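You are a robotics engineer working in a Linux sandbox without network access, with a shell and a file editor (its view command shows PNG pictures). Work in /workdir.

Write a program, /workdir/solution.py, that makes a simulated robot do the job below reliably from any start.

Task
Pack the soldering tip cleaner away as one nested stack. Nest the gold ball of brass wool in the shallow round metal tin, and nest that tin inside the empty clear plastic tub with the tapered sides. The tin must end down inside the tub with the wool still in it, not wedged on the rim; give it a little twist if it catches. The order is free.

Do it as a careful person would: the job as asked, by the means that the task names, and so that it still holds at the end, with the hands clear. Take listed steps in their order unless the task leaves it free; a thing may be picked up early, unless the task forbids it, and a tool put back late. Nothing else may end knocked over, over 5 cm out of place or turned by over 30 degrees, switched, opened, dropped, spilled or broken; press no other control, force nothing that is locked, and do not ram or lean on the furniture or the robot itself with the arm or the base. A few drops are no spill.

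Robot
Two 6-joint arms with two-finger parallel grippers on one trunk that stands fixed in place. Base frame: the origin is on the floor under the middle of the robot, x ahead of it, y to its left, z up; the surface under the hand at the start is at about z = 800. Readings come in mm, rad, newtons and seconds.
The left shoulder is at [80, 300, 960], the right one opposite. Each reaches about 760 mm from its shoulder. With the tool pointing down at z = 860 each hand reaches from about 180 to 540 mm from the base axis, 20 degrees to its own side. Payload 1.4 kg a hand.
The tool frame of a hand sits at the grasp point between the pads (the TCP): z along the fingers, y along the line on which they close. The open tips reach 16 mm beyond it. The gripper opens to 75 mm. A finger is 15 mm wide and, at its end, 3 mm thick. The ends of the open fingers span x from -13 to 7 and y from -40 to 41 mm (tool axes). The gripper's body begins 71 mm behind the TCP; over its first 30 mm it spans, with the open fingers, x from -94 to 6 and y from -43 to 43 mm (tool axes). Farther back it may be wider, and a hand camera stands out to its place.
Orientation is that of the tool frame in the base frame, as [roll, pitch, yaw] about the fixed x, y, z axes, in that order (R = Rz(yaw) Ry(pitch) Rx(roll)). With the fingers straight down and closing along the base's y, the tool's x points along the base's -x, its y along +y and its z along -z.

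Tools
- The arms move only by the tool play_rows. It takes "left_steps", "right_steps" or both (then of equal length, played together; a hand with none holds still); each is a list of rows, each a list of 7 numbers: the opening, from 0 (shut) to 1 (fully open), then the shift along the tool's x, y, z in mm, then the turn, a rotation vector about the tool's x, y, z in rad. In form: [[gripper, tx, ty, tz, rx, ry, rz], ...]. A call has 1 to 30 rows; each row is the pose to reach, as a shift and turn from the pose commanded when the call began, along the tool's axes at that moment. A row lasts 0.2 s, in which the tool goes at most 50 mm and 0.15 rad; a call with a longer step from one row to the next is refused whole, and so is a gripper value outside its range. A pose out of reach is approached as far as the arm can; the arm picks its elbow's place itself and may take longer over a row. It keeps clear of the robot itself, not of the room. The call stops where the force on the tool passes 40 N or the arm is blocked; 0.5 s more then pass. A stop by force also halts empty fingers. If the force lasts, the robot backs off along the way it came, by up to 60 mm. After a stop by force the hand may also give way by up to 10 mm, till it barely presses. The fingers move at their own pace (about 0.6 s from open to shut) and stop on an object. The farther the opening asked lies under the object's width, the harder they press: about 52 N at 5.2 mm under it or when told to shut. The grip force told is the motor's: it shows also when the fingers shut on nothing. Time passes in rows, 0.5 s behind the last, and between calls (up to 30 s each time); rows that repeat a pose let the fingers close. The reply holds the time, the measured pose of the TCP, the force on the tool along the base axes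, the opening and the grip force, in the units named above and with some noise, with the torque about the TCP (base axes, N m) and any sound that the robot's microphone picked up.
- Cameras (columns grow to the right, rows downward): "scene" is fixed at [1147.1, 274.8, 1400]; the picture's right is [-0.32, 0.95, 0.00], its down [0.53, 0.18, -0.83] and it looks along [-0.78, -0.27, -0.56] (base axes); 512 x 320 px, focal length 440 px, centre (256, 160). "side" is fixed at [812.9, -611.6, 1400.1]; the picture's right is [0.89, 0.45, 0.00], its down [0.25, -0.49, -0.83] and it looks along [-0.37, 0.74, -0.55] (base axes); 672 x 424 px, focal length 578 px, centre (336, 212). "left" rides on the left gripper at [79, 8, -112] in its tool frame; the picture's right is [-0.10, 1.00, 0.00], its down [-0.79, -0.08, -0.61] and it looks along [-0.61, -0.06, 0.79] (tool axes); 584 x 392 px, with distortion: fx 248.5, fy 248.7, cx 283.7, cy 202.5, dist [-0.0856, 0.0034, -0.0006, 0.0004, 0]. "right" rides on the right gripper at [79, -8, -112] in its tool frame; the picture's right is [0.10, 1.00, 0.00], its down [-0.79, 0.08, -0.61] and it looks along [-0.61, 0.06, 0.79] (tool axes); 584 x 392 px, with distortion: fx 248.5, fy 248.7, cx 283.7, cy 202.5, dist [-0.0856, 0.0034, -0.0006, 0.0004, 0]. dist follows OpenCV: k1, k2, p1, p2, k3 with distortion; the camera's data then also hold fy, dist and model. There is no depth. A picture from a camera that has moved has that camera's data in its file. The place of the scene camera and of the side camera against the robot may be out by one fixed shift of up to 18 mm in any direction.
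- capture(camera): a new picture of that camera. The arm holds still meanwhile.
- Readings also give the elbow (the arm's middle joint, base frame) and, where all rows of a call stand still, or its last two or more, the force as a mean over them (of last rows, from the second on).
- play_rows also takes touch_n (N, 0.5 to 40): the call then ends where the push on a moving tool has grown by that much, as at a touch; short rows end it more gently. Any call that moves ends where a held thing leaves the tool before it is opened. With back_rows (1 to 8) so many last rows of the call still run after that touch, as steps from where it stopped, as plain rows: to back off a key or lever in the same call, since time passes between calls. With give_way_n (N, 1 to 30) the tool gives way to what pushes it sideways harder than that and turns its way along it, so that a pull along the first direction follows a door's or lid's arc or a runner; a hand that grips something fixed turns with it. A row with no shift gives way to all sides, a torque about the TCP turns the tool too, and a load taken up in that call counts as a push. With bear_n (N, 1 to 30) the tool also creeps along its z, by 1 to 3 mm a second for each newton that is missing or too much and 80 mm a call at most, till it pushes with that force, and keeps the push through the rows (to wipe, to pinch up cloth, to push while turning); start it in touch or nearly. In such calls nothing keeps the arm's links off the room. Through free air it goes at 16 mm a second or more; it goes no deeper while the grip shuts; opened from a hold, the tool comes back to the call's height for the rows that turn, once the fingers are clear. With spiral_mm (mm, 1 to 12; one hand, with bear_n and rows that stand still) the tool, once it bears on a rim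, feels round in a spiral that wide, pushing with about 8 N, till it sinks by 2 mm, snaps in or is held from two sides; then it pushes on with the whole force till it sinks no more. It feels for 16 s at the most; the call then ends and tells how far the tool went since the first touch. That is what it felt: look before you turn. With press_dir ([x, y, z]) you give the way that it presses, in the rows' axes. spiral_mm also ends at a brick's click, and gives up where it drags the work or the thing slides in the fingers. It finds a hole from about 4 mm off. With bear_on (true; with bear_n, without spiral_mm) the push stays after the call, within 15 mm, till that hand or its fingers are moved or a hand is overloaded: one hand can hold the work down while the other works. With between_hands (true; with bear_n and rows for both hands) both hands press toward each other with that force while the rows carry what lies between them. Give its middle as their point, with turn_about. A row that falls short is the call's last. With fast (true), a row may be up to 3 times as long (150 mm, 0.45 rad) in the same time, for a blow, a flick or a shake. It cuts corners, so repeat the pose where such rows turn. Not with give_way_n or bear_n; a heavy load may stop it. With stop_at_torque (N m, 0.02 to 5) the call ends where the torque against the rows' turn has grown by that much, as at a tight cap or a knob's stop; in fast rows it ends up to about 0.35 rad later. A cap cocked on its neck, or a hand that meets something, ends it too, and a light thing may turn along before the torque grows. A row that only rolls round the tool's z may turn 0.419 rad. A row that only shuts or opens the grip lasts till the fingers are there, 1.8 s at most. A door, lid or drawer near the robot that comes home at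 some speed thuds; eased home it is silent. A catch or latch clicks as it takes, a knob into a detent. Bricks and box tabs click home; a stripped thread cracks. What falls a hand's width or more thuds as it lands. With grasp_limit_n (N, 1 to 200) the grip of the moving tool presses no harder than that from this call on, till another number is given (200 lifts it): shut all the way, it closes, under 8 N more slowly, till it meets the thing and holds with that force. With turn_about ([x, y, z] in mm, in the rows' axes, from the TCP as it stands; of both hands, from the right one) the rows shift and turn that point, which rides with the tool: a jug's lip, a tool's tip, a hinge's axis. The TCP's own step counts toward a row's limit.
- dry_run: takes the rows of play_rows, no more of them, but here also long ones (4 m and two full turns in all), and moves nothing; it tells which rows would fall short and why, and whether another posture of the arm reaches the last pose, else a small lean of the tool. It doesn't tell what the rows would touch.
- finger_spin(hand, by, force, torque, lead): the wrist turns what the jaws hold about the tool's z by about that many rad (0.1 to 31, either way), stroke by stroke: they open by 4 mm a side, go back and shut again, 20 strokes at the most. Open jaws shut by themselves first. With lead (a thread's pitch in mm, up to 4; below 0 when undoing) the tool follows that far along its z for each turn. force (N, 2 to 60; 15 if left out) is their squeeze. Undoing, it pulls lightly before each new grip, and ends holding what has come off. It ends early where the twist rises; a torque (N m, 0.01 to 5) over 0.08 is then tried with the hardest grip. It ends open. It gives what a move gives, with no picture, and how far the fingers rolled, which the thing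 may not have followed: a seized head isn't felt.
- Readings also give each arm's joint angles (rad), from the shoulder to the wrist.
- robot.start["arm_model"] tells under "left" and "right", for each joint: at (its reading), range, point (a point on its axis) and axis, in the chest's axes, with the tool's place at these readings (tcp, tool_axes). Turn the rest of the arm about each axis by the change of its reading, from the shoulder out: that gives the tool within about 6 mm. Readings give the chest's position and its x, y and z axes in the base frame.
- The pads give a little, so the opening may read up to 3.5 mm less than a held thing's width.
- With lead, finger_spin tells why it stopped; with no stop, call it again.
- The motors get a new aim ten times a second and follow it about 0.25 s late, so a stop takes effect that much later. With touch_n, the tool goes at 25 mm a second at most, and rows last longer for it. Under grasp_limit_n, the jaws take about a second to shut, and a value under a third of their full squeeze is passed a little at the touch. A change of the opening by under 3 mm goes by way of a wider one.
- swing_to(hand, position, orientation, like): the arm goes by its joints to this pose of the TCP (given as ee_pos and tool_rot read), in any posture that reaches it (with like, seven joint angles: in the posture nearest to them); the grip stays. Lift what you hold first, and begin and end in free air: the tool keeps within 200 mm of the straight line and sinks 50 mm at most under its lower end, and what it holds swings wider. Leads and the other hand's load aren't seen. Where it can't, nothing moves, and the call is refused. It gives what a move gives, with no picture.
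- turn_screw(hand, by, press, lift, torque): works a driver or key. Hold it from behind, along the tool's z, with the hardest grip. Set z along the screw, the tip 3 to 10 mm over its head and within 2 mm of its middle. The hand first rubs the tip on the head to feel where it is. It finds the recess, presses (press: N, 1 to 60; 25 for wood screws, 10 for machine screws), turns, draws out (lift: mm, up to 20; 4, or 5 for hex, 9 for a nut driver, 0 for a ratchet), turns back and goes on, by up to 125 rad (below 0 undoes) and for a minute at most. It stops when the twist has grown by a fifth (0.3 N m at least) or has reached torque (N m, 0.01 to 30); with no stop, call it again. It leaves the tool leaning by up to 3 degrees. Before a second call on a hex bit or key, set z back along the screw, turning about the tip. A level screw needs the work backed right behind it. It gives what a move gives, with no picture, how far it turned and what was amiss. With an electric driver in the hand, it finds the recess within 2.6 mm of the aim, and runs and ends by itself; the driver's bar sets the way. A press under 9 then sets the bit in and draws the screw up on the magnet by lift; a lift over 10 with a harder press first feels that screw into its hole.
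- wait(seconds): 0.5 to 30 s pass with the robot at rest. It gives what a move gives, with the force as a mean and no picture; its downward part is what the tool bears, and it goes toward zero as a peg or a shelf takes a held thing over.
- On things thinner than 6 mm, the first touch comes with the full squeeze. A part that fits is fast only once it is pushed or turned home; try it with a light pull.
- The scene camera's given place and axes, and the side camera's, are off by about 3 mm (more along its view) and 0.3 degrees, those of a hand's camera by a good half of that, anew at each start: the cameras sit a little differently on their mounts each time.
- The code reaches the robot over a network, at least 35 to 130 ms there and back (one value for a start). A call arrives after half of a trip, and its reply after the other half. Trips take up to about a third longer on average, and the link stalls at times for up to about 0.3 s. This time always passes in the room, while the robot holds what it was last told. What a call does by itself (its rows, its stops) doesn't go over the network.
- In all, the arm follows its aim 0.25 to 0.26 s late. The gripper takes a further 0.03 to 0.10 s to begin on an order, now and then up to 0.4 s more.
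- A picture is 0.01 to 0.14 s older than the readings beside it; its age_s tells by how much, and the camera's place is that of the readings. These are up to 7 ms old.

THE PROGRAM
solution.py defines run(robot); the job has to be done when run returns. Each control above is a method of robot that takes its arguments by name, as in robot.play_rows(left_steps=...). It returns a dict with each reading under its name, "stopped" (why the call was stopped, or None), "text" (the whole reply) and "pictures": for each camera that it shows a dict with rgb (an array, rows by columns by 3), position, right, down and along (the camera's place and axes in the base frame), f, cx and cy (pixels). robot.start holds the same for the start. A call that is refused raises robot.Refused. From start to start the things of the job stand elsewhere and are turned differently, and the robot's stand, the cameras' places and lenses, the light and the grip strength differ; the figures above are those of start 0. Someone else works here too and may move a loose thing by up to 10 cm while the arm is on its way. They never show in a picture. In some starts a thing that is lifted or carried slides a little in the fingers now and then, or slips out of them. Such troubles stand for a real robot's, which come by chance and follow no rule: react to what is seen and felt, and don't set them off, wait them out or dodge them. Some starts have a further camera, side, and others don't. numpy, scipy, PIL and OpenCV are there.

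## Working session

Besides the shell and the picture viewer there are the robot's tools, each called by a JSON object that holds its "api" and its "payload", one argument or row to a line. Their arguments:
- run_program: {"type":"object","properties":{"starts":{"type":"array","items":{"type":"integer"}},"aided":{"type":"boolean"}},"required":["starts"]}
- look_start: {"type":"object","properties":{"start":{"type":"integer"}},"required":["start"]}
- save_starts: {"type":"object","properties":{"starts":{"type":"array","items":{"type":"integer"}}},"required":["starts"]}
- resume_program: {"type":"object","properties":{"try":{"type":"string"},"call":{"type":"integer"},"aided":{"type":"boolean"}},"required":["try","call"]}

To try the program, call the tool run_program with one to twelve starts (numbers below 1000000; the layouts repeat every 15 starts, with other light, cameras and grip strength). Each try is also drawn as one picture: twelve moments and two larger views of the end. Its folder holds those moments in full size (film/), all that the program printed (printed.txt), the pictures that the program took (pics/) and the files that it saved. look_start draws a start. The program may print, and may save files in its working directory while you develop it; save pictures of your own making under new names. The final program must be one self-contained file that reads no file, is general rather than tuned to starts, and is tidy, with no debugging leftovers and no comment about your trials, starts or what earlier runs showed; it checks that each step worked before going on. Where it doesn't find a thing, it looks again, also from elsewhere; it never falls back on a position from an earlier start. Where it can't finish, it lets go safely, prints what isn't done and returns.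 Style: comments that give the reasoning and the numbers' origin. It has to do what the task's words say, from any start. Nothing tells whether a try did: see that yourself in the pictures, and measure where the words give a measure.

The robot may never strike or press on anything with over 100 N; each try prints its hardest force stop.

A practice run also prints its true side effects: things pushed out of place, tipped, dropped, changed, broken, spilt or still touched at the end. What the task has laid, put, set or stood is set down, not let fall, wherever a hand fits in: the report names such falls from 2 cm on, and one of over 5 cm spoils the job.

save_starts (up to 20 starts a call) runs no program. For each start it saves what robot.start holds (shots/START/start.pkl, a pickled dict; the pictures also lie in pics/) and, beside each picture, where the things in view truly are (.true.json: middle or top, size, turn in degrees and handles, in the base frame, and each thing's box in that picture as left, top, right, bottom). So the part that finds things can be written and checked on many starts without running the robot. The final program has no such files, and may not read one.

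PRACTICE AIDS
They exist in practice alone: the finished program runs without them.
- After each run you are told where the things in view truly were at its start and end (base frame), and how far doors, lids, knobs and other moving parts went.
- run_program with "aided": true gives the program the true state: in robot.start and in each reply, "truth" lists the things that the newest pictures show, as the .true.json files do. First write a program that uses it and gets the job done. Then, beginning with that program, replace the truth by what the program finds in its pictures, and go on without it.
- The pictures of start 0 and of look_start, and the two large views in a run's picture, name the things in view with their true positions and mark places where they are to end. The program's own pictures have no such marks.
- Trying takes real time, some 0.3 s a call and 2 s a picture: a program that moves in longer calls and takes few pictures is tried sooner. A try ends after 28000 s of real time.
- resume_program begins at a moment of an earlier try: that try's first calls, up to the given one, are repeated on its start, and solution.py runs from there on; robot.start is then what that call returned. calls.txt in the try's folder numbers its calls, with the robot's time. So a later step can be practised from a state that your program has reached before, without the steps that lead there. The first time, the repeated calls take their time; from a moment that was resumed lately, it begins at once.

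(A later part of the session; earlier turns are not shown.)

```bash
cd /workdir; cat src/00_head.py src/10_view.py src/20_track.py src/30_fit.py
```

```text
import cv2
import numpy as np
from scipy.optimize import least_squares
from scipy.spatial.transform import Rotation

UP = np.array([0.0, 0.0, 1.0])
FLAT = np.array([1.0, 1.0, 0.0])
TABLE = 800.0


class Trouble(Exception):
    """A step has not worked; the job takes stock and goes on from there."""


def turn(vector):
    """Rotation matrix of a rotation vector."""
    return cv2.Rodrigues(np.asarray(vector, float))[0]


def turn_vector(matrix):
    return Rotation.from_matrix(matrix).as_rotvec()


def unit(v):
    return v / np.linalg.norm(v, axis=-1, keepdims=True)


def heading(azimuth):
    return np.array([np.cos(azimuth), np.sin(azimuth), 0.0])


def tool_axes(azimuth, tilt):
    """Tool leaning by `tilt` from straight down toward `azimuth`, fingers closing level."""
    return turn(UP * azimuth) @ turn([0.0, -tilt, 0.0]) @ np.diag([-1.0, 1.0, -1.0])


class View:
    """A picture with its camera's lens and pose, and the bench's height as that pose has it."""

    def __init__(self, picture):
        self.rgb = np.ascontiguousarray(picture["rgb"], np.uint8)
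        self.focal = np.array([picture["f"], picture.get("fy") or picture["f"]], float)
        self.centre = np.array([picture["cx"], picture["cy"]], float)
        dist = picture.get("dist")
        self.dist = np.zeros(5) if dist is None else np.array(dist, float)
        self.place = np.array(picture["position"], float)
        axes = np.array([picture["right"], picture["down"], picture["along"]], float).T
        self.axes = Rotation.from_matrix(axes).as_matrix()
        self.free = np.ones(self.rgb.shape[:2], np.float32)
        self.cache = {}

    def project(self, points):
        """Pixels of base-frame points; points far outside the view land outside the picture."""
        c = (np.asarray(points, float) - self.place) @ self.axes
        depth = np.maximum(c[..., 2], 1e-6)
        x, y = np.clip(c[..., 0] / depth, -1.6, 1.6), np.clip(c[..., 1] / depth, -1.2, 1.2)
        k1, k2, p1, p2, k3 = self.dist
        r2 = x * x + y * y
        gain = 1 + r2 * (k1 + r2 * (k2 + r2 * k3))
        u = x * gain + 2 * p1 * x * y + p2 * (r2 + 2 * x * x)
        v = y * gain + 2 * p2 * x * y + p1 * (r2 + 2 * y * y)
        return np.stack([u, v], -1) * self.focal + self.centre

    def rays(self, pixels):
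        """Unit rays, in the camera's axes, through these pixels."""
        lens = np.array([[self.focal[0], 0, self.centre[0]], [0, self.focal[1], self.centre[1]], [0, 0, 1]])
        flat = cv2.undistortPointsIter(np.asarray(pixels, float).reshape(-1, 1, 2), lens, self.dist,
                                       None, None, (cv2.TERM_CRITERIA_COUNT, 20, 0)).reshape(-1, 2)
        return unit(np.c_[flat, np.ones(len(flat))])

    def patch(self, pixel, wide, high):
        """The picture's log brightness within so many columns and rows of a pixel."""
        grey = np.log(self.rgb.astype(np.float32).mean(2) + 10)
        return cv2.getRectSubPix(cv2.GaussianBlur(grey, (0, 0), 0.7), (2 * wide + 1, 2 * high + 1), pixel.tolist())

    def ride(self, tcp, tool):
        """Notes the hand's read pose, and the camera's place and axes on that hand."""
        self.read = tcp, tool
        self.seat = tool.T @ (self.place - tcp), tool.T @ self.axes

    def carry(self, tcp, tool):
        """Puts the camera where it is with the hand at this pose."""
        self.place, self.axes = tcp + tool @ self.seat[0], tool @ self.seat[1]

    def hide(self, corners):
        """Marks what lies behind a convex body, with 2 pixels to spare."""
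        hull = cv2.convexHull(np.round(self.project(corners)).astype(np.int32))
        cv2.fillConvexPoly(self.free, hull, 0)
        cv2.polylines(self.free, [hull], True, 0, 4)

    def hide_fingers(self, tcp, axes, width):
        profile = [(16, -4, 3), (0, -20, 5.5), (-12, -32, 7.5), (-25, -45, 12.5), (-50, -70, 24)]
        for sign in (-1, 1):
            for pair in zip(profile, profile[1:]):
                self.hide([tcp + axes @ [x, sign * (width / 2 + out), z]
                           for z, front, thick in pair for x, out in ((7, 0), (7, thick), (front, 0), (front, thick))])
        self.hide(tcp + grid([7, -90], [-70, 70], [-68, -80]) @ axes.T)

    def hide_thing(self, shape, foot, axis):
        side = unit(np.cross(axis, [1.0, 0.0, 0.0]))
        angle = np.linspace(0, 2 * np.pi, 32)[:, None]
        ring = foot + (shape.radius + 1) * (np.cos(angle) * side + np.sin(angle) * np.cross(axis, side))
        self.hide(np.r_[ring, ring + axis * shape.height])


class Mount:
    """How a hand truly sits against its readings, found from its camera's pictures.

    The read axes are out by up to 6 degrees, nearly the same turn in the tool's frame in every
    posture. That turn acts about the wrist, and the read place is right in the starting pose.
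    """

    WRIST = np.array([-43.0, 0.0, -200.0])

    def __init__(self, first_axes):
        self.first_axes = first_axes
        self.error = np.zeros(3)
        self.known = False

    def offset(self, read_axes, error=None):
        """True TCP less read TCP."""
        skew = turn(self.error if error is None else error)
        return (read_axes - self.first_axes) @ (self.WRIST - skew @ self.WRIST)

    def true_pose(self, tcp, axes, error=None):
        return tcp + self.offset(axes, error), axes @ turn(self.error if error is None else error)

    def read_pose(self, tcp, axes):
        read_axes = axes @ turn(self.error).T
        return tcp - self.offset(read_axes), read_axes

    @staticmethod
    def features(view):
        grey = cv2.cvtColor(view.rgb, cv2.COLOR_RGB2GRAY)
        grey = (255 * (grey / 255.0) ** 0.7).astype(np.uint8)
        mask = cv2.erode(view.free.astype(np.uint8), np.ones((15, 15)))
        points, words = cv2.SIFT_create(nfeatures=1500, contrastThreshold=0.01).detectAndCompute(grey, mask)
        if len(points) < 10:
            return np.zeros((0, 3)), None
        return view.rays([p.pt for p in points]), words

    @staticmethod
    def match(a, b):
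        (rays_a, words_a), (rays_b, words_b) = a, b
        if words_a is None or words_b is None:
            return None
        found = cv2.BFMatcher().knnMatch(words_a, words_b, k=2)
        good = [m for m, n in found if m.distance < 0.75 * n.distance]
        if len(good) < 15:
            return None
        ra, rb = rays_a[[m.queryIdx for m in good]], rays_b[[m.trainIdx for m in good]]
        _, fits = cv2.findEssentialMat(ra[:, :2] / ra[:, 2:], rb[:, :2] / rb[:, 2:], np.eye(3),
                                       cv2.RANSAC, 0.999, 0.004)
        if fits is None or np.count_nonzero(fits) < 12:
            return None
        return ra[fits.ravel() > 0], rb[fits.ravel() > 0]

    def calibrate(self, views):
        """Fits the error so that the rays to shared features meet, and poses the views by it.

        Each view keeps a small error of its own (1 mm, half a degree) for the joints' play.
        """
        frames = [self.features(view) for view in views]
        pairs = [(i, j, self.match(frames[i], frames[j])) for j in range(len(views)) for i in range(j)]
        pairs = [(i, j, *rays) for i, j, rays in pairs if rays]
        if sum(len(pair[2]) for pair in pairs) < 80:
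            raise Trouble("the hand's pictures share too little to calibrate it")

        def residuals(x, soft):
            owns = x[3:].reshape(-1, 6)
            for view, own in zip(views, owns):
                tcp, axes = self.true_pose(*view.read, x[:3])
                view.carry(tcp + own[:3], turn(own[3:]) @ axes)
            out = []
            for i, j, rays_a, rays_b in pairs:
                base = unit(views[j].place - views[i].place)
                a, b = rays_a @ views[i].axes.T, rays_b @ views[j].axes.T
                na, nb = np.cross(base, a), np.cross(base, b)
                out.append(np.sum(na * b, 1) / np.sqrt(np.sum(na * na + nb * nb, 1) + 1e-9))
            # A true match misses by a third of a pixel (0.0012 rad); the logarithm mutes false ones.
            r = np.concatenate(out) / (0.0012 * soft)
            r = np.sign(r) * np.sqrt(2 * np.log1p(r * r / 2))
            return np.r_[r, (owns / [1.0, 1.0, 1.0, 0.008, 0.008, 0.008]).ravel(), x[:3] / 0.1]

        x = np.r_[self.error, np.zeros(6 * len(views))]
        scale = np.r_[[0.01] * 3, [1.0, 1.0, 1.0, 0.01, 0.01, 0.01] * len(views)]
        for soft in (20.0, 6.0, 2.0, 1.0):
            x = least_squares(residuals, x, args=(soft,), x_scale=scale, max_nfev=12).x
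        residuals(x, 1.0)
        self.error, self.known = x[:3], True


class Shape:
    """A round thing as the edges that it shows.

    An edge is (part, radius, height, bulge, contrast). `part` is a whole "ring", its "near" arc
    or the two side "walls" (radius and height then run from foot to top). The outline of a
    rounded edge lies `bulge` outside its middle line from wherever it is seen. `contrast` is the
    change of (brightness, warmth) on going outward, or None where the background decides it.
    """

    def __init__(self, name, radius, height, tint, patch, enough, edges):
        self.name, self.radius, self.height = name, radius, height
        self.tint, self.patch, self.enough, self.edges = tint, patch, enough, edges


def outline(view, shape, feet, axes, dense):
    """Edge pixels (poses, pieces, points, 2), their outward normals, and each piece's edge."""
    to_camera = view.place - feet
    near = unit(to_camera - axes * np.sum(to_camera * axes, -1, keepdims=True))
    basis = np.stack([near, np.cross(axes, near), np.broadcast_to(axes, near.shape)], 1)
    gap, rise = np.median(np.sum(to_camera * near, -1)), np.median(np.sum(to_camera * axes, -1))
    points, ways, index = [], [], []
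    for number, (part, radius, height, _, _) in enumerate(shape.edges):
        if part == "walls":
            slope = (radius[1] - radius[0]) / (height[1] - height[0])
            limb = np.arccos(np.clip((radius[0] + slope * (rise - height[0])) / gap, -1, 1))
            pieces = max(1, round((height[1] - height[0]) / 7))
            share = np.tile((np.arange(pieces * dense) + 0.5) / (pieces * dense), 2)
            angle = np.repeat([limb, -limb], pieces * dense)
            r, h = np.interp(share, (0, 1), radius), np.interp(share, (0, 1), height)
            way = np.c_[slope * np.cos(angle), slope * np.sin(angle), np.ones_like(angle)] * np.sign(angle)[:, None]
        else:
            near_arc = np.arccos(min(0.9, radius / gap)) - 0.1
            span, pieces = {"ring": (np.pi, 16), "front": (2.0, 12), "near": (near_arc, 7)}[part]
            angle = span * ((np.arange(pieces * dense) + 0.5) / (pieces * dense) * 2 - 1)
            r, h = radius, np.full(len(angle), height)
            way = np.c_[-np.sin(angle), np.cos(angle), 0 * angle]
        points.append(np.c_[r * np.cos(angle), r * np.sin(angle), h])
        ways.append(way)
        index += [number] * (len(angle) // dense)
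    points, ways = ((np.concatenate(a) @ basis).reshape(len(feet), -1, dense, 3) for a in (points, ways))
    points += feet[:, None, None]
    outward = unit(np.cross(points - view.place, ways))
    points += outward * np.array([edge[3] for edge in shape.edges])[index, None, None]
    pixels = view.project(points)
    way = unit(view.project(points + ways) - pixels + 1e-9)
    return pixels, np.stack([-way[..., 1], way[..., 0]], -1), np.array(index)


def sample(image, pixels):
    flat = pixels.astype(np.float32).reshape(pixels.shape[0], -1, 2)
    return cv2.remap(image, flat, None, cv2.INTER_LINEAR).reshape(pixels.shape[:-1] + (-1,))


def slopes(view, blur):
    """The picture's gradients in (brightness, warmth, greenness), relative to the local light."""
    if blur not in view.cache:
        mix = np.array([[1 / 3, 1 / 3, 1 / 3], [0.8, 0.0, -0.8], [-0.6, 1.2, -0.6]], np.float32)
        image = cv2.GaussianBlur(view.rgb.astype(np.float32) @ mix.T, (0, 0), blur)
        light = cv2.GaussianBlur(image[..., 0], (0, 0), 12)[..., None] + 10
        view.cache[blur] = [cv2.Sobel(image, -1, *d, ksize=1) * (0.5 + blur / 2) / light for d in ((1, 0), (0, 1))]
    return view.cache[blur]


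def evidence(view, shape, feet, axes, blur, dense):
    """How well each piece of outline is borne out, and whether it is in sight: (poses, pieces)."""
    pixels, normals, index = outline(view, shape, feet, axes, dense)
    by_x, by_y = (sample(image, pixels) for image in slopes(view, blur))
    step = np.mean(by_x * normals[..., :1] + by_y * normals[..., 1:], 2)
    size = np.linalg.norm(step, axis=-1)
    for number, edge in enumerate(shape.edges):
        if edge[4] is not None:
            size[:, index == number] = np.maximum(0, step[:, index == number, :2] @ edge[4])
    speckle = np.mean(np.abs(by_x[..., 0] * normals[..., 1] - by_y[..., 0] * normals[..., 0]), 2)
    return np.sqrt(size / (1 + (speckle / 0.08) ** 2) + 0.01) - 0.1, sample(view.free, pixels)[..., 0].min(2) > 0.9


def grid(*spans):
    return np.stack(np.meshgrid(*spans, indexing="ij"), -1).reshape(-1, len(spans))


def fit(view, shape, foot, axis=UP, reach=12.0, lean=0.03, depth=None):
    """Best pose near a guess: foot (middle of the underside), axis and mean evidence."""
    sight = unit(foot + axis * shape.height / 2 - view.place)
    side = unit(np.cross(sight, axis))
    ahead = np.cross(axis, side)
    pixel = np.linalg.norm(foot - view.place) / view.focal[0]
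    deep = pixel * np.linalg.norm(foot - view.place) / shape.radius
    shifts = np.array([side * pixel, np.cross(side, sight) * pixel, sight * deep])
    depth = depth or reach
    slack = np.array([pixel / reach, pixel / reach, deep / depth])
    leans = np.array([side, ahead]) * pixel / shape.radius

    def poses(x):
        axes = unit(axis + x[:, 3:] @ leans)
        return foot + x[:, :3] @ shifts + (axis - axes) * shape.height / 2, axes

    def best(x, blur, dense, wide=False):
        worth, seen = evidence(view, shape, *poses(x), blur, dense)
        if wide:
            worth = np.where(seen, worth, 0.15).mean(1)
        else:
            seen = seen[len(x) // 2]
            worth = worth @ seen / max(seen.sum(), len(seen) / 3)
        cost = np.sum((x[:, 3:] @ leans / lean) ** 2, 1) + np.sum((x[:, :3] * slack) ** 2, 1) / 2
        k = np.argmax(worth - 0.004 * cost)
        return x[k], worth[k]

    def steps(limit, step):
        return np.arange(-np.ceil(limit / step), np.ceil(limit / step) + 0.5) * step

    across = steps(reach / pixel, 1.5)
    x, _ = best(grid(across, across, steps(depth / deep, 1.2), [0], [0]), 1.2, 3, True)
    x, _ = best(x + grid(*[steps(1.5, 0.5)] * 3, [0], [0]), 0.7, 5)
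    for step in (0.8, 0.5, 0.3, 0.3, 0.15, 0.08, 0.04):
        x, worth = best(x + grid(*[[-step, 0, step]] * 5), 0.7, 6)
    feet, axes = poses(x[None])
    return feet[0], axes[0], worth


BRASS, GREY = 0, 1
LIGHTER, BLUER, WARMER = np.array([1.0, 0.0]), np.array([0.85, -0.55]), np.array([-0.25, 1.0])
WOOL = Shape("wool", 25.0, 26.0, BRASS, (19, 26), 0.19, [
    ("near", 22.0, 1.4, 1.4, BLUER), ("walls", (23.6, 24.85), (2.5, 14.5), 0.0, BLUER)])
TIN = Shape("tin", 30.0, 25.0, GREY, (22, 26), 0.22, [
    ("ring", 30.3, 25.1, 0.7, WARMER), ("ring", 29.8, 25.0, -1.3, LIGHTER),
    ("near", 28.3, 0.3, 0.7, None), ("walls", (29.2, 29.9), (3.7, 22.0), 0.0, None)])
FULL_TIN = Shape("tin with the wool", 30.0, 30.0, BRASS, (22, 26), 0.16,
                 [("front", *edge[1:]) for edge in TIN.edges[:2]] + TIN.edges[2:])
TUB = Shape("tub", 43.0, 47.0, GREY, (32, 26), 0.17, [
    ("ring", 43.8, 44.2, 1.4, -BLUER), ("ring", 43.8, 44.2, -1.4, BLUER),
    ("near", 34.8, 0.0, 1.0, -BLUER), ("walls", (35.5, 41.1), (1.5, 35.0), 0.0, -BLUER)])
STACK = Shape("packed tub", 43.0, 47.0, BRASS, (15, 33), 0.15, TUB.edges)
```

```bash
cd /workdir; cat src/35_find.py src/40_arm.py
```

```text
def ramp(value, zero, one):
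    return np.clip((value - zero) / (one - zero), 0, 1)


def tints(view):
    """Two maps from 0 to 1: BRASS, which is golden and speckled every way, and GREY."""
    if "tints" not in view.cache:
        by_x, by_y = (image[..., 0] for image in slopes(view, 0.7))
        xx, yy, xy = (cv2.GaussianBlur(image, (0, 0), 2.0) for image in (by_x * by_x, by_y * by_y, by_x * by_y))
        speckle = np.sqrt(np.maximum(0, (xx + yy) / 2 - np.sqrt((xx - yy) ** 2 / 4 + xy * xy)))
        red, green, blue = np.moveaxis(cv2.GaussianBlur(view.rgb.astype(np.float32), (0, 0), 1.5), 2, 0)
        colour = (red - blue) / (red + 2)
        hue = (green - blue) / np.maximum(red - blue, 1)
        brass = ramp(speckle, 0.05, 0.12) * ramp(colour, 0.2, 0.35) * ramp(hue, 0.35, 0.5) * ramp(hue, 0.95, 0.8)
        view.cache["tints"] = np.dstack([brass, ramp(np.abs(colour), 0.42, 0.25)]).astype(np.float32)
    return view.cache["tints"]


def tint_share(view, points, tint, unseen=0.0):
    """Mean tint of each set of points (sets, n, 3); what is short of a third in sight counts as `unseen`."""
    pixels = view.project(points)
    seen = sample(view.free, pixels)[..., 0]
    short = np.maximum(0, seen.shape[1] / 3 - seen.sum(1))
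    return (np.sum(sample(tints(view), pixels)[..., tint] * seen, 1) + unseen * short) / (seen.sum(1) + short)


def disc(radius):
    spots = grid(np.linspace(-1, 1, 7), np.linspace(-1, 1, 7), [0])
    return spots[np.sum(spots * spots, 1) <= 1] * radius


def likeness(view, shape, feet, unseen=0.0):
    """From 0.3 to 1: how well the colour inside the outline suits the thing."""
    radius, height = shape.patch
    return 0.3 + 0.7 * tint_share(view, feet[:, None] + disc(radius) + UP * height, shape.tint, unseen)


def search(views, shape, middle, span):
    """The likeliest place of a thing on the table within `span` of `middle`: score and foot."""
    xs, ys = (np.arange(m - s, m + s, 2.5) for m, s in zip(middle, span))
    feet = grid(xs, ys, middle[2:])
    like = np.mean([np.concatenate([likeness(view, shape, part) for part in np.array_split(feet, 4)])
                    for view in views], 0)
    likely = np.flatnonzero(like > 0.55)
    edges = np.zeros((len(views), len(xs), len(ys)), np.float32)
    for view, chart in zip(views, edges):
        for part in np.array_split(likely, len(likely) // 2000 + 1) if len(likely) else []:
            worth, seen = evidence(view, shape, feet[part], UP[None], 1.2, 3)
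            chart.flat[part] = np.sum(worth * seen, 1) / np.maximum(seen.sum(1), 0.6 * seen.shape[1])
    score = np.mean([cv2.dilate(chart, np.ones((3, 3))) for chart in edges], 0).ravel() * like
    return score.max(), feet[score.argmax()]


def spot(view, shape, guess, reach):
    """Foot of a thing that stands near the guess or was pushed up to 120 mm from it, or None."""
    for wide in (False, True):
        start = search([view], shape, guess, (120, 120))[1] if wide else guess
        foot, _, worth = fit(view, shape, start, reach=reach)
        if worth * likeness(view, shape, foot[None], 1.0)[0] > shape.enough and abs(foot[2] - guess[2]) < reach:
            return foot
    return None


def wool_seated(view, shape, foot):
    """Whether the wool lies level in the tin; stuck aslant it stands 15 mm higher or more."""
    away = np.arctan2(*(foot - view.place)[1::-1])
    sectors = np.array([[heading(away + angle) for angle in np.linspace(a, a + 1.0, 9)] for a in (-1.5, -0.5, 0.5)])
    above = tint_share(view, foot + 20 * sectors + UP * (shape.patch[1] + 11), BRASS).max()
    return above < 0.65 and likeness(view, shape, foot[None])[0] > 0.6


def bareness(views, feet):
    """How plain the table is within 55 mm of each foot: the colour's largest departure, negated."""
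    patch = grid(np.arange(-54, 55, 4), np.arange(-54, 55, 4), [0])
    patch = patch[np.linalg.norm(patch, axis=1) < 55]
    odd = []
    for view in views:
        pixels = view.project(feet[:, None] + patch)
        colours = np.log(sample(view.rgb.astype(np.float32), pixels) + 10)
        departure = np.linalg.norm(colours - np.median(colours, 1, keepdims=True), axis=2)
        seen = sample(view.free, pixels)[..., 0] > 0.9
        odd.append(np.where(seen.mean(1) > 0.8, np.percentile(departure * seen, 98, axis=1), np.inf))
    return -np.min(odd, 0)

class Arm:
    """One arm: kinematics, moves that allow for the joints' friction, and its camera."""

    BAND = np.array([2.5, 13.0, 8.0, 6.0, 3.0, 4.0]) * 1e-3
    PRESS = 24.0

    def __init__(self, robot, side):
        self.robot, self.side, self.reply = robot, side, robot.start
        model = robot.start["arm_model"][side]
        self.used = [i for i, (low, high) in enumerate(model["range"]) if high > low]
        chest = np.array(robot.start["chest position"], float)
        self.home = np.array(model["at"])[self.used]
        self.limits = np.array(model["range"])[self.used]
        self.points = np.array(model["point"])[self.used] + chest
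        self.hinges = unit(np.array(model["axis"])[self.used])
        self.model_tcp = np.array(model["tcp"]) + chest
        self.model_axes = Rotation.from_matrix(np.array(model["tool_axes"]).T).as_matrix()
        self.aim, self.way = self.joints(), np.zeros(6)
        self.opening = 1.0
        self.mount = Mount(self.read_axes)
        self.rest = self.tcp
        self.base = self.points[0] * FLAT

    @property
    def read_tcp(self):
        return np.array(self.reply[self.side + "_ee_pos"], float)

    @property
    def tcp(self):
        return self.mount.true_pose(self.read_tcp, self.read_axes)[0]

    @property
    def read_axes(self):
        return Rotation.from_euler("xyz", self.reply[self.side + "_tool_rot"]).as_matrix()

    @property
    def axes(self):
        return self.mount.true_pose(self.read_tcp, self.read_axes)[1]

    @property
    def width(self):
        return self.reply[self.side + "_gripper_width"]

    def azimuth(self, point):
        d = np.asarray(point[:2]) - self.points[0, :2]
        return np.arctan2(d[1], d[0])

    def forward(self, q):
        """TCP, tool axes and Jacobian at these joint angles."""
        rot, shift, hinges, points = np.eye(3), np.zeros(3), [], []
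        for point, hinge, angle in zip(self.points, self.hinges, q - self.home):
            points.append(rot @ point + shift)
            hinges.append(rot @ hinge)
            rot = rot @ turn(hinge * angle)
            shift = points[-1] - rot @ point
        tcp = rot @ self.model_tcp + shift
        return tcp, rot @ self.model_axes, np.c_[np.cross(hinges, tcp - np.array(points)), hinges].T

    def inverse(self, tcp, axes, q):
        """Joint angles for a pose, sought from q, and whether they reach it."""
        weight = np.array([1, 1, 1, 200, 200, 200.0])
        low, high = self.limits[:, 0].copy(), self.limits[:, 1]
        low[2] = 0.3
        for _ in range(40):
            p, rot, jac = self.forward(q)
            miss = np.r_[tcp - p, turn_vector(axes @ rot.T)] * weight
            if np.abs(miss).max() < 0.01:
                return q, True
            jac = jac * weight[:, None]
            step = np.linalg.solve(jac.T @ jac + 4 * np.eye(6), jac.T @ miss)
            q = np.clip(q + step * min(1, 0.4 / np.abs(step).max()), low, high)
        return q, False

    def joints(self):
        read = np.array(self.reply[self.side + "_joint angles"])[self.used]
        return self.inverse(self.read_tcp, self.read_axes, read)[0]

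    def follow(self, path):
        """Plays joint-space waypoints. A joint that turns back is first led across its dead band."""
        q, aims = self.joints(), [self.aim]
        lead = self.aim - q
        for goal in path:
            way = np.where(np.abs(goal - q) > 0.0005, np.sign(goal - q), self.way)
            lead = np.where(way != self.way, way * self.BAND, lead)
            q, self.way = goal, way
            step = q + lead - aims[-1]
            shift, swing = np.linalg.norm((self.forward(q)[2] @ step).reshape(2, 3), axis=1)
            parts = int(max(shift / 45, swing / 0.13, np.abs(step).max() / 0.1)) + 1
            aims += list(np.linspace(aims[-1], q + lead, parts + 1)[1:])
        for first in range(1, len(aims), 29):
            self.play(aims[first:first + 29])

    def play(self, aims):
        """One call, with a row for each set of joint angles and one more to come to rest."""
        base, base_axes, _ = self.forward(self.aim)
        rows = [[float(v) for v in (self.opening, *base_axes.T @ (tcp - base), *turn_vector(base_axes.T @ axes))]
                for tcp, axes, _ in map(self.forward, aims + aims[-1:])]
        self.reply = self.robot.play_rows(**{self.side + "_steps": rows})
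        self.aim = aims[-1]
        if self.reply["stopped"]:
            self.aim, self.way = self.joints(), np.zeros(6)
            raise Trouble(f"the {self.side} arm was stopped: {self.reply['stopped']}")

    def move(self, tcp, axes, pace=25.0):
        """Straight to a pose at `pace` mm a row; False if the way leaves the arm's reach."""
        start, start_axes = self.tcp, self.axes
        q = first = self.joints()
        swing = turn_vector(axes @ start_axes.T)
        count = int(max(np.linalg.norm(tcp - start) / pace, np.linalg.norm(swing) / 0.09)) + 1
        path = []
        for share in np.arange(1, count + 1) / count:
            pose = self.mount.read_pose(start + (tcp - start) * share, turn(swing * share) @ start_axes)
            q, reached = self.inverse(*pose, q)
            if not reached:
                break
            path.append(q)
        if path:
            self.follow(path)
            q = self.joints()
            self.aim = np.where(np.abs(q - first) > 0.02, q + self.way * self.BAND, self.aim)
        return reached

    def nudge(self, shift, rising=False):
        """Shifts the TCP by base, shoulder and wrist alone, the shoulder going one way only.

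        Near full stretch a millimetre through the elbow needs a large counter-turn of the
        shoulder, whose dead band then throws the hand up or down by a centimetre.
        """
        q, joints = self.joints(), [0, 1, 3]
        goal = q.copy()
        for _ in range(3):
            p, _, jac = self.forward(goal)
            goal[joints] += np.linalg.solve(jac[:3, joints], self.read_tcp + shift - p)
        if ((goal[1] - q[1]) * jac[2, 1] > 0) != rising:
            goal[1] = q[1]
        count = int(np.linalg.norm(shift) / 8) + 1
        self.follow([q + (goal - q) * (k + 1) / count for k in range(count)])

    def lift(self, height):
        """Straight up till the TCP is at this height."""
        for _ in range(4):
            if self.tcp[2] < height - 2:
                self.nudge(UP * (height - self.tcp[2]), rising=True)

    def sink(self, goal, within=1.2):
        """Down to the goal in short steps, centring on the way; False if the hand is held up."""
        level, ways = 0, np.array([heading(self.azimuth(goal) + angle) for angle in (0, np.pi / 2)])
        for _ in range(60):
            miss = goal - self.tcp
            off = ways @ miss
            level += miss[2] > -1.0
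            if level and (np.linalg.norm(off) < within or level > 4):
                return True
            lag = self.read_tcp[2] - self.forward(self.aim)[0][2]
            if lag > self.PRESS:
                break
            across = np.clip(0.9 * off, -3, 3) * (np.abs(off) > 0.8) * (lag < 0.7 * self.PRESS)
            self.nudge(across @ ways - UP * (0.0 if level else np.clip(-miss[2] / 2.5, 2.0, 5.0)))
        return False

    def grip(self, width, force=None):
        self.opening = float(np.clip(width / 75.0, 0, 1))
        options = {} if force is None else {"grasp_limit_n": force}
        self.reply = self.robot.play_rows(**{self.side + "_steps": [[self.opening] + [0.0] * 6] * 3}, **options)

    def look(self):
        view = View(self.robot.capture(camera=self.side)["pictures"][self.side])
        view.hide_fingers(self.read_tcp, self.read_axes, self.width)
        view.ride(self.read_tcp, self.read_axes)
        view.carry(self.tcp, self.axes)
        return view
```

```bash
cd /workdir; sed -n 1,330p src/50_job.py
```

```text
TIP = np.array([6.0, 0.0, 16.0])
GRIP_HEIGHT = {WOOL: 12.0, FULL_TIN: 13.5}
STEEPEST, FLATTEST = np.radians(30), np.radians(58)
SURVEY = [(367, 0.19, 190, 0.3, 0.62), (444, 0.39, 190, 0.45, 0.65), (471, 0.30, 140, 0.45, 0.8), (444, 0.135, 150, 0.5, 0.82)]
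HAND = np.array([(6, y * (41 + 0.2 * s), 16 - s) for s in (0, 15, 30, 45, 60) for y in (-1, 1)]
                + [(x, y, z) for x, z in ((92, -105), (100, -130)) for y in (-35, 0, 35)])


def apart(a, b):
    return np.linalg.norm((a - b) * FLAT, axis=-1)


class Job:
    def __init__(self, robot):
        self.arms = [Arm(robot, side) for side in ("right", "left")]
        self.arm = None
        self.places, self.views = {}, []
        self.load = None
        self.setbacks = 0

    def use(self, arm):
        """Makes this the working arm; the other one goes back to its own side first."""
        if self.arm is not arm:
            self.park()
        self.arm = arm
        if not arm.mount.known:
            self.survey()

    def rise(self):
        self.arm.lift(TABLE + 90)

    def park(self):
        if self.arm:
            self.rise()
            arm, self.arm = self.arm, None
            arm.move(arm.tcp * FLAT + UP * (TABLE + 150) - heading(arm.azimuth(arm.tcp)) * 70, arm.axes)
            arm.move(arm.rest + UP * 60, tool_axes(0.0, 0.3), pace=35.0)

    def look_from(self, radius, azimuth, height, yaw, tilt):
        arm = self.arm
        self.rise()
        arm.move(arm.base + heading(azimuth) * radius + UP * (TABLE + height), tool_axes(yaw, tilt), pace=35.0)
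        return self.look()

    def look(self):
        return self.load.look() if self.load else self.arm.look()

    def survey(self):
        arm = self.arm
        inward = -np.sign(arm.base[1])
        swing = (0.0, 0.15, -0.15)[self.setbacks % 3]
        self.views = [self.look_from(radius, inward * (azimuth + swing), height, inward * (yaw + swing), tilt)
                      for radius, azimuth, height, yaw, tilt in SURVEY]
        arm.mount.calibrate(self.views)

    def take_stock(self):
        scores, feet = {}, {}
        for arm in sorted(self.arms, key=lambda arm: arm is not self.arm):
            known = arm.mount.known
            self.use(arm)
            if known:
                self.survey()
            for shape in (WOOL, TIN, FULL_TIN, TUB, STACK):
                score, foot = search(self.views, shape, np.array([625.0, 0.0, TABLE + 3]), (175, 330))
                if score >= scores.get(shape, 0.0):
                    scores[shape], feet[shape] = score, foot
            if scores[STACK] > 0.11:
                shapes = (STACK,)
            elif scores[FULL_TIN] > 0.35 * (scores[WOOL] + scores[TIN]):
                shapes = (FULL_TIN, TUB)
            else:
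                shapes = (WOOL, TIN, TUB)
            if all(scores[shape] > 0.9 * shape.enough for shape in shapes):
                break
        self.places = {shape: feet[shape] for shape in shapes}

    def lookout(self, place, aside=0.0):
        arm = self.arm
        azimuth = arm.azimuth(place)
        radius = np.clip(apart(place, arm.base) - 80, 330, 560)
        return self.look_from(radius, azimuth + aside, 140, azimuth - 1.5 * aside, 0.7)

    def follow(self, shape):
        """Brings a thing's place up to date; gives its shift, endless if the hand had to step back for it."""
        foot = spot(self.look(), shape, self.places[shape], 11.0)
        if foot is None:
            self.locate(shape)
            return np.inf
        shift = apart(foot, self.places[shape])
        self.places[shape] = foot
        return shift

    def locate(self, shape):
        for aside in (0.0, 0.12, -0.12):
            view = self.lookout(self.places[shape], aside)
            foot = spot(view, shape, self.places[shape], 18.0)
            if foot is not None:
                self.places[shape] = foot
                return view
        raise Trouble(f"the {shape.name} is out of sight")

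    @staticmethod
    def least_tilt(arm, tip, yaw):
        """The most upright lean with which this arm's fingertips reach a point."""
        def reaches(tilt):
            axes = tool_axes(yaw, tilt)
            q, reached = arm.inverse(*arm.mount.read_pose(tip - axes @ TIP, axes), arm.home)
            return reached and q[2] > np.interp(np.degrees(tilt), (42, 50, 58), (1.1, 0.9, 0.7))

        low, high = STEEPEST, FLATTEST + 0.25
        for _ in range(7):
            middle = (low + high) / 2
            low, high = (low, middle) if reaches(middle) else (middle, high)
        return high

    def stance(self, arm, foot, low, high, others):
        """Yaw and lean for fingertips between two heights over a foot, and what they cost."""
        options = []
        favourite = (0.0, 0.0, 0.4, -0.4)[self.setbacks % 4]
        for skew in sorted((0.0, 0.2, -0.2, 0.4, -0.4, 0.7, -0.7, 1.0, -1.0), key=lambda s: abs(s - favourite)):
            yaw = arm.azimuth(foot) + skew
            tilt = self.least_tilt(arm, foot + UP * high, yaw)
            hand = foot + UP * low + (HAND - TIP) @ tool_axes(yaw, tilt).T
            room = min([5.0] + [apart(point, self.places[other]) - other.radius for other in others for point in hand
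                                if point[2] < self.places[other][2] + other.height + 4])
            options.append((tilt + (5 - room) * 0.03 + (tilt > FLATTEST), yaw, tilt))
            if room == 5 and tilt < FLATTEST:
                break
        return min(options)

    def plan(self, arm, shape, vessel, goal):
        """Cost, the yaws at both ends and the one lean that keeps the load level; None out of reach."""
        others = [other for other in self.places if other is not shape]
        grip, rim = GRIP_HEIGHT[shape], vessel.height if vessel else 0.0
        start = self.stance(arm, self.places[shape], grip, grip + 25, others)
        end = self.stance(arm, goal, max(grip, rim - 15), grip + rim + 22, [o for o in others if o is not vessel])
        tilt = max(start[2], end[2])
        return (max(start[0], end[0]), start[1], end[1], tilt) if tilt < FLATTEST else None

    def free_spot(self, near):
        """A bare place on the table that both arms reach."""
        feet = grid(np.arange(500.0, 650, 12), np.arange(-120.0, 121, 12), [TABLE + 3])
        fits = np.all([apart(feet, arm.base) < 635 for arm in self.arms]
                      + [apart(feet, place) > shape.radius + 60 for shape, place in self.places.items()], 0)
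        if not fits.any():
            raise Trouble("there is no room to set anything down")
        feet = feet[fits]
        return feet[np.argmax(bareness(self.views, feet) - apart(feet, near) / 1500)]

    def pick(self, shape, yaw, tilt):
        arm = self.arm
        axes, tips = tool_axes(yaw, tilt), UP * GRIP_HEIGHT[shape] + heading(yaw)
        arm.grip(75)
        for back, up in ((15, 65), (2, 35)):
            arm.move(self.places[shape] + tips + UP * up - heading(yaw) * back - axes @ TIP, axes, pace=15.0)
            if self.follow(shape) > 15:
                raise Trouble(f"the {shape.name} has been moved")
        for up in (19, 1, 1, 1):
            goal = self.places[shape] + tips + UP * up - arm.axes @ TIP
            if arm.tcp[2] < goal[2] - 3:
                arm.lift(goal[2] + 8)
            if not arm.sink(goal, within=2.0):
                raise Trouble(f"the hand met something on its way down to the {shape.name}")
            if self.follow(shape) > 7:
                raise Trouble(f"the {shape.name} has been moved")
            miss = self.places[shape] + tips - arm.tcp - arm.axes @ TIP
            if abs(miss[2]) < 3.5 and apart(miss, 0) < 5:
                break
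        arm.grip(0, 25)
        if abs(arm.width - 2 * shape.radius + 1) > 3:
            raise Trouble(f"the fingers closed to {arm.width:.0f} mm, not on the {shape.name}")
        self.load = Load(arm, shape, self.places.pop(shape))
        self.load.measure(arm.look(), self.load.foot, 10.0, 2.0)

    def carry(self, goal, yaw):
        """Level to above the goal, 22 mm over the tin's height or over the tub if that is near."""
        arm, load = self.arm, self.load
        path = np.linspace(load.foot, goal, 20)
        top = max([26.0] + [shape.height for shape, place in self.places.items() if apart(path, place).min() < 100])
        foot = goal + UP * (top + 22)
        arm.lift(arm.tcp[2] + foot[2] - load.foot[2])
        axes = turn(UP * (yaw - load.yaw)) @ load.tool
        if not arm.move(foot - axes @ load.offset, axes, pace=12.0):
            raise Trouble(f"the {arm.side} arm cannot carry the {load.shape.name} that far")

    def aim(self, vessel, yaw, ahead):
        """Brings the load to 7 mm over the vessel's rim, where a last look must find the vessel unmoved."""
        load, centred = self.load, False
        self.carry(self.places[vessel], yaw)
        for _ in range(8):
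            shift = self.follow(vessel)
            goal = self.places[vessel] + heading(yaw) * ahead + UP * (vessel.height + 7)
            if apart(load.foot, goal) > 15 or load.foot[2] < goal[2] - 6 and apart(load.foot, goal) > 4:
                centred = False
                self.carry(self.places[vessel], yaw)
            elif centred and shift < 2.5:
                return load.sink(goal, within=1.2)
            else:
                centred = load.sink(goal, within=2.0)
        raise Trouble(f"the {load.shape.name} does not come to rest over the {vessel.name}")

    def lower_into(self, vessel, yaw):
        arm, load = self.arm, self.load
        for ahead in np.array([0.0, -3.5, 3.5]) + 3.0 * (vessel is TUB):
            self.aim(vessel, yaw, ahead)
            floor, tips = self.places[vessel] + heading(yaw) * ahead, (arm.tcp + arm.axes @ TIP - load.foot)[2]
            if vessel is TUB:
                depth = 30.5 - 0.38 * np.degrees(np.arccos(-arm.axes[2, 2]))
                height, twists = max(5.0, vessel.height - depth - tips), (0.0, 0.12, -0.12)
            else:
                height, twists = np.clip(vessel.height + 4 - tips, 12.0, 18.0), (0.0,)
            for twist in twists:
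                if twist:
                    load.twist(twist)
                if load.sink(floor + UP * height, within=3.0) or load.foot[2] < floor[2] + vessel.height - 6:
                    return
        raise Trouble(f"the {load.shape.name} does not go into the {vessel.name}")

    def release(self, vessel):
        """Lets go inside a vessel, and leaves it only when the fingers are felt to be free."""
        arm, width = self.arm, self.arm.width
        for _ in range(6):
            arm.grip(width + 4.5 if vessel is TUB else 75)
            if arm.width > 72:
                break
            arm.grip(width - 3.5, 50)
            if arm.width < width - 2.5:
                break
            arm.lift(arm.tcp[2] + 5)
        else:
            raise Trouble(f"the fingers are jammed in the {vessel.name}")
        self.load = None
        self.rise()
        arm.grip(75)

    def set_down(self, foot, yaw):
        if apart(self.load.foot, foot) > 8:
            self.carry(foot, yaw)
        self.load.sink(foot - UP * 3, within=5.0)
        self.places[self.load.shape], self.load = foot, None
        self.arm.grip(75)
        self.rise()

    def fetch(self, shape, vessel, spot=None):
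        """Picks a thing up with the arm that best reaches both it and the vessel, or else the spot.

        Gives the yaw for the far end, or None if neither arm can do it.
        """
        def plan(arm):
            return self.plan(arm, shape, vessel, self.places[vessel] if vessel else spot)

        for arm in sorted(filter(plan, self.arms), key=plan):
            self.use(arm)
            for thing in filter(None, (vessel, shape)):
                self.locate(thing)
            if plan(arm):
                _, yaw, far_yaw, tilt = plan(arm)
                self.pick(shape, yaw, tilt)
                return far_yaw
        return None

    def transfer(self, shape, vessel):
        """Puts a thing into a vessel, by way of the middle of the table if no arm reaches both."""
        yaw = self.fetch(shape, vessel)
        if yaw is None:
            halfway = self.free_spot(self.places[shape])
            yaw = self.fetch(shape, None, halfway)
            if yaw is not None:
                self.set_down(halfway, yaw)
                yaw = self.fetch(shape, vessel)
        if yaw is None:
            raise Trouble(f"the {shape.name} or the {vessel.name} is out of reach")
        self.lower_into(vessel, yaw)
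        self.release(vessel)

    def unwedge(self):
        """Takes a wool that is stuck aslant in the tin's mouth out again and stands it on the table."""
        tin, clear = self.places[FULL_TIN], self.free_spot(self.places[FULL_TIN])
        self.use(min(self.arms, key=lambda arm: apart(tin, arm.base) - 30 * (arm is self.arm)))
        self.locate(FULL_TIN)
        arm = self.arm
        _, yaw, tilt = self.stance(arm, self.places[FULL_TIN], 28.0, 70.0, set(self.places) - {FULL_TIN})
        axes, tips = tool_axes(yaw, tilt), self.places[FULL_TIN] + UP * 28 + heading(yaw) * 4
        arm.move(tips + UP * 50 - axes @ TIP, axes, pace=15.0)
        arm.sink(tips - arm.axes @ TIP)
        arm.grip(45, 25)
        if arm.width < 46.5:
            raise Trouble("the fingers do not get hold of the wedged wool")
        self.load = Load(arm, WOOL, self.places[FULL_TIN] + UP * 4)
        self.load.origin = clear
        self.set_down(clear, yaw + arm.azimuth(clear) - arm.azimuth(tin))

    def recover(self):
        """Leaves the hand empty and clear of the table; a load goes back where it came from."""
        load = self.load
        if load and load.held():
            taken = any(apart(load.origin, place) < shape.radius + 45 for shape, place in self.places.items())
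            self.set_down(self.free_spot(load.origin) if taken else load.origin, load.yaw)
        self.let_go()

    def let_go(self):
        """Opens the hand, after lowering what it still holds till that stands on something."""
        if self.load and self.load.held():
            self.load.sink(self.load.foot * FLAT + UP * TABLE, within=10.0)
        self.load = None
        if self.arm:
            self.arm.grip(75)
            self.rise()

    def work(self):
        """Does whatever is still to do; raises Trouble unless the stack is seen to be complete."""
        self.take_stock()
        if WOOL in self.places:
            self.transfer(WOOL, TIN)
            self.places[FULL_TIN] = self.places.pop(TIN)
        if FULL_TIN in self.places:
            if apart(self.places[FULL_TIN], self.places[TUB]) > 40:
                if not wool_seated(self.locate(FULL_TIN), FULL_TIN, self.places[FULL_TIN]):
                    self.unwedge()
                    raise Trouble("the wool did not go down into the tin")
                self.transfer(FULL_TIN, TUB)
            self.places = {STACK: self.places[TUB]}
        if not wool_seated(self.locate(STACK), STACK, self.places[STACK]):
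            raise Trouble("the tin is not down in the tub with the wool in it")


class Load:
    """A thing in the fingers, and where it sits in them."""
```

```bash
cd /workdir; sed -n '331,$p' src/50_job.py; cat src/dev.py
```

```text
    def __init__(self, arm, shape, foot):
        self.arm, self.shape, self.origin = arm, shape, foot
        self.tool, self.width = arm.axes, arm.width
        self.yaw = np.arctan2(self.tool[1, 2], self.tool[0, 2])
        self.offset, self.axis = self.tool.T @ (foot - arm.tcp), self.tool.T @ UP
        self.pixel = self.patch = None

    @property
    def foot(self):
        return self.arm.tcp + self.arm.axes @ self.offset

    def held(self):
        return abs(self.arm.width - self.width) < 3

    def face(self, view):
        """The wool's speckled front in the picture: its pixel, and the pixels to a millimetre downward."""
        point = self.foot + UP * (self.shape.height - 5) + unit((view.place - self.foot) * FLAT) * 22
        pixel = view.project(point)
        return np.round(pixel).astype(int), view.project(point - UP) - pixel

    def measure(self, view, foot, reach, depth):
        """Fits the seat to the outline, and keeps the face's look to tell later slides by."""
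        arm = self.arm
        foot, axis, _ = fit(view, self.shape, foot, arm.axes @ self.axis, reach=reach, depth=depth)
        self.offset, self.axis = arm.axes.T @ (foot - arm.tcp), arm.axes.T @ axis
        self.pixel = self.face(view)[0]
        self.patch = view.patch(self.pixel, 30, 11)

    def look(self):
        """Gives a view with the load masked out, and measures the seat again if the load has slid."""
        arm = self.arm
        view = arm.look()
        if not self.held():
            raise Trouble(f"the {self.shape.name} has slipped out of the fingers")
        if self.patch is not None:
            match = cv2.matchTemplate(view.patch(self.pixel, 30 + 25, 11 + 25), self.patch, cv2.TM_CCOEFF_NORMED)
            _, worth, _, corner = cv2.minMaxLoc(match)
            down = self.face(view)[1]
            slide = (np.array(corner) - 25) @ down / (down @ down)
            if worth < 0.45:
                self.measure(view, self.foot, 10.0, 0.5)
            elif abs(slide) > 1:
                self.measure(view, self.foot - UP * slide, 2.0, 0.5)
        view.hide_thing(self.shape, self.foot, arm.axes @ self.axis)
        return view

    def sink(self, foot, within):
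        return self.arm.sink(foot - self.arm.axes @ self.offset, within)

    def twist(self, angle):
        axes = turn(UP * angle) @ self.arm.axes
        self.arm.move(self.foot - axes @ self.offset, axes)


def attempt(robot, *steps):
    """Runs the steps in turn; gives the trouble that ended them, or None."""
    try:
        for step in steps:
            step()
    except (Trouble, robot.Refused) as trouble:
        return trouble
    return None


def run(robot):
    job = Job(robot)
    for job.setbacks in range(8):
        trouble = attempt(robot, job.work)
        if trouble is None:
            break
        if attempt(robot, job.recover):
            attempt(robot, job.let_go)
    attempt(robot, job.let_go, job.park)
    print(f"Not done: {trouble}." if trouble else "The wool is in the tin, and the tin is in the tub.")

import pickle, sys as _sys
class Rec:
    """dev only: records calls, readings and truth"""
    def __init__(s, robot):
        s.r=robot; s.start=robot.start; s.Refused=robot.Refused; s.log=[]; s.th={}; s.lines=[]; s.note('start',{},robot.start)
    def note(s,name,kw,r):
        t=r.get('truth') or []
        if isinstance(t,dict): t=t['things']
        for x in t: s.th[x['name']]=x
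        if name=='start': r={k:v for k,v in r.items() if k!='pictures'}
        s.log.append(dict(name=name,kw=kw,tag=_where(),reply={k:v for k,v in r.items() if k!='truth'},truth={k:dict(v) for k,v in s.th.items() if k in _N}))
    def __getattr__(s,name):
        def f(**kw):
            r=getattr(s.r,name)(**kw); s.note(name,kw,r); return r
        return f
    def T(s,n): return np.array(s.th[_N['wtu'.index(n)]]['centre'],float)
    def ts(s): return ' '.join(f"{n[-3:]}{'%d,%d,%d'%tuple(s.th[n]['centre'])}/{s.th[n]['tilt']}" for n in _N if n in s.th)
    def say(s,*a): s.lines.append(' '.join(str(x) for x in (len(s.log)-1,*a)))
    def save(s):
        pickle.dump(s.log,open('log.pkl','wb')); open('notes.txt','w').write('\n'.join(s.lines)+'\n')
_N=('brass wool','tip cleaner tin','plastic tub')
def _where():
    f=_sys._getframe(1)
    while f:
        if f.f_code.co_name in('survey','locate','pick','aim','lower_into','release','set_down','recover','park','work','unwedge','let_go'): return f.f_code.co_name
        f=f.f_back
    return ''
KEY={WOOL:'w',TIN:'t',FULL_TIN:'t',TUB:'u',STACK:'u'}; NM={WOOL:'wool',TIN:'tin',FULL_TIN:'full',TUB:'tub',STACK:'stack'}
def _err(sh,f):
    k=KEY[sh]
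    return (f-R.T(k)-{'w':-13,'t':-12.4,'u':-23.6}[k]*UP).round(1) if _N['wtu'.index(k)] in R.th else f.round()
def _wrap(o,name,after):
    g=o[name] if isinstance(o,dict) else getattr(o,name)
    def f(*a,**k):
        r=g(*a,**k); after(r,*a,**k); return r
    o.__setitem__(name,f) if isinstance(o,dict) else setattr(o,name,f)
def _looked(v,s):
    v.entry=R.log[-1]; v.entry.update(view=dict(place=v.place.copy(),axes=v.axes.copy()),tcp=s.tcp,tool=s.axes,width=s.width,error=s.mount.error)
def _cal(r,m,views):
    R.say('mount',np.degrees(m.error).round(1))
    for v in views:
        tool=v.axes@v.seat[1].T; v.entry.update(view=dict(place=v.place.copy(),axes=v.axes.copy()),tool=tool,tcp=v.place-tool@v.seat[0])
def _seat(s):
    d=s.arm.tcp+s.arm.axes@TIP-s.foot; return 'tips up %.1f fwd %.1f lat %.1f w %.1f'%(d[2],d@unit(s.arm.axes[:,2]*FLAT),d@s.arm.axes[:,1],s.arm.width)
_wrap(Arm,'look',_looked); _wrap(Mount,'calibrate',_cal)
_wrap(globals(),'fit',lambda r,v,sh,*a,**k:R.say('   fit',_where(),NM[sh],_err(sh,r[0]),np.degrees(r[1][:2]).round(1),round(r[2],2),round(float(likeness(v,sh,r[0][None],1.0)[0]),2)))
_wrap(globals(),'search',lambda r,vs,sh,*a:R.say('  search',len(vs),NM[sh],round(r[0],2),_err(sh,r[1])))
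_wrap(globals(),'wool_seated',lambda r,*a:R.say('seated',r,R.ts()))
_wrap(Job,'pick',lambda r,s,sh,yaw,tilt:R.say('PICKED',NM[sh],s.arm.side,'tilt',round(np.degrees(tilt)),'skew %.1f'%(yaw-s.arm.azimuth(s.arm.tcp)),_seat(s.load),R.ts()))
_wrap(Job,'aim',lambda r,s,*a:R.say('aimed',_seat(s.load),R.ts()))
_wrap(Load,'sink',lambda r,s,foot,within:R.say('sunk',r,(s.foot-foot).round(1),R.ts()))
_wrap(Job,'release',lambda r,s,*a:R.say('RELEASED',R.ts()))
_wrap(Job,'set_down',lambda r,s,*a:R.say('SET DOWN',R.ts()))
_mt=cv2.matchTemplate
def _match(*a):
    m=_mt(*a); _,w,_,c=cv2.minMaxLoc(m); R.say('   match %.2f'%w,np.array(c)-25); return m
cv2.matchTemplate=_match
def _trouble(s,*a): Exception.__init__(s,*a); R.say('TROUBLE',_where(),a[0][:90],R.ts()); print('T:',a[0][:70])
Trouble.__init__=_trouble
_run=run
def run(robot):
    global R
    R=Rec(robot)
    try: _run(R)
    finally: R.say('END',R.ts()); R.save()
```

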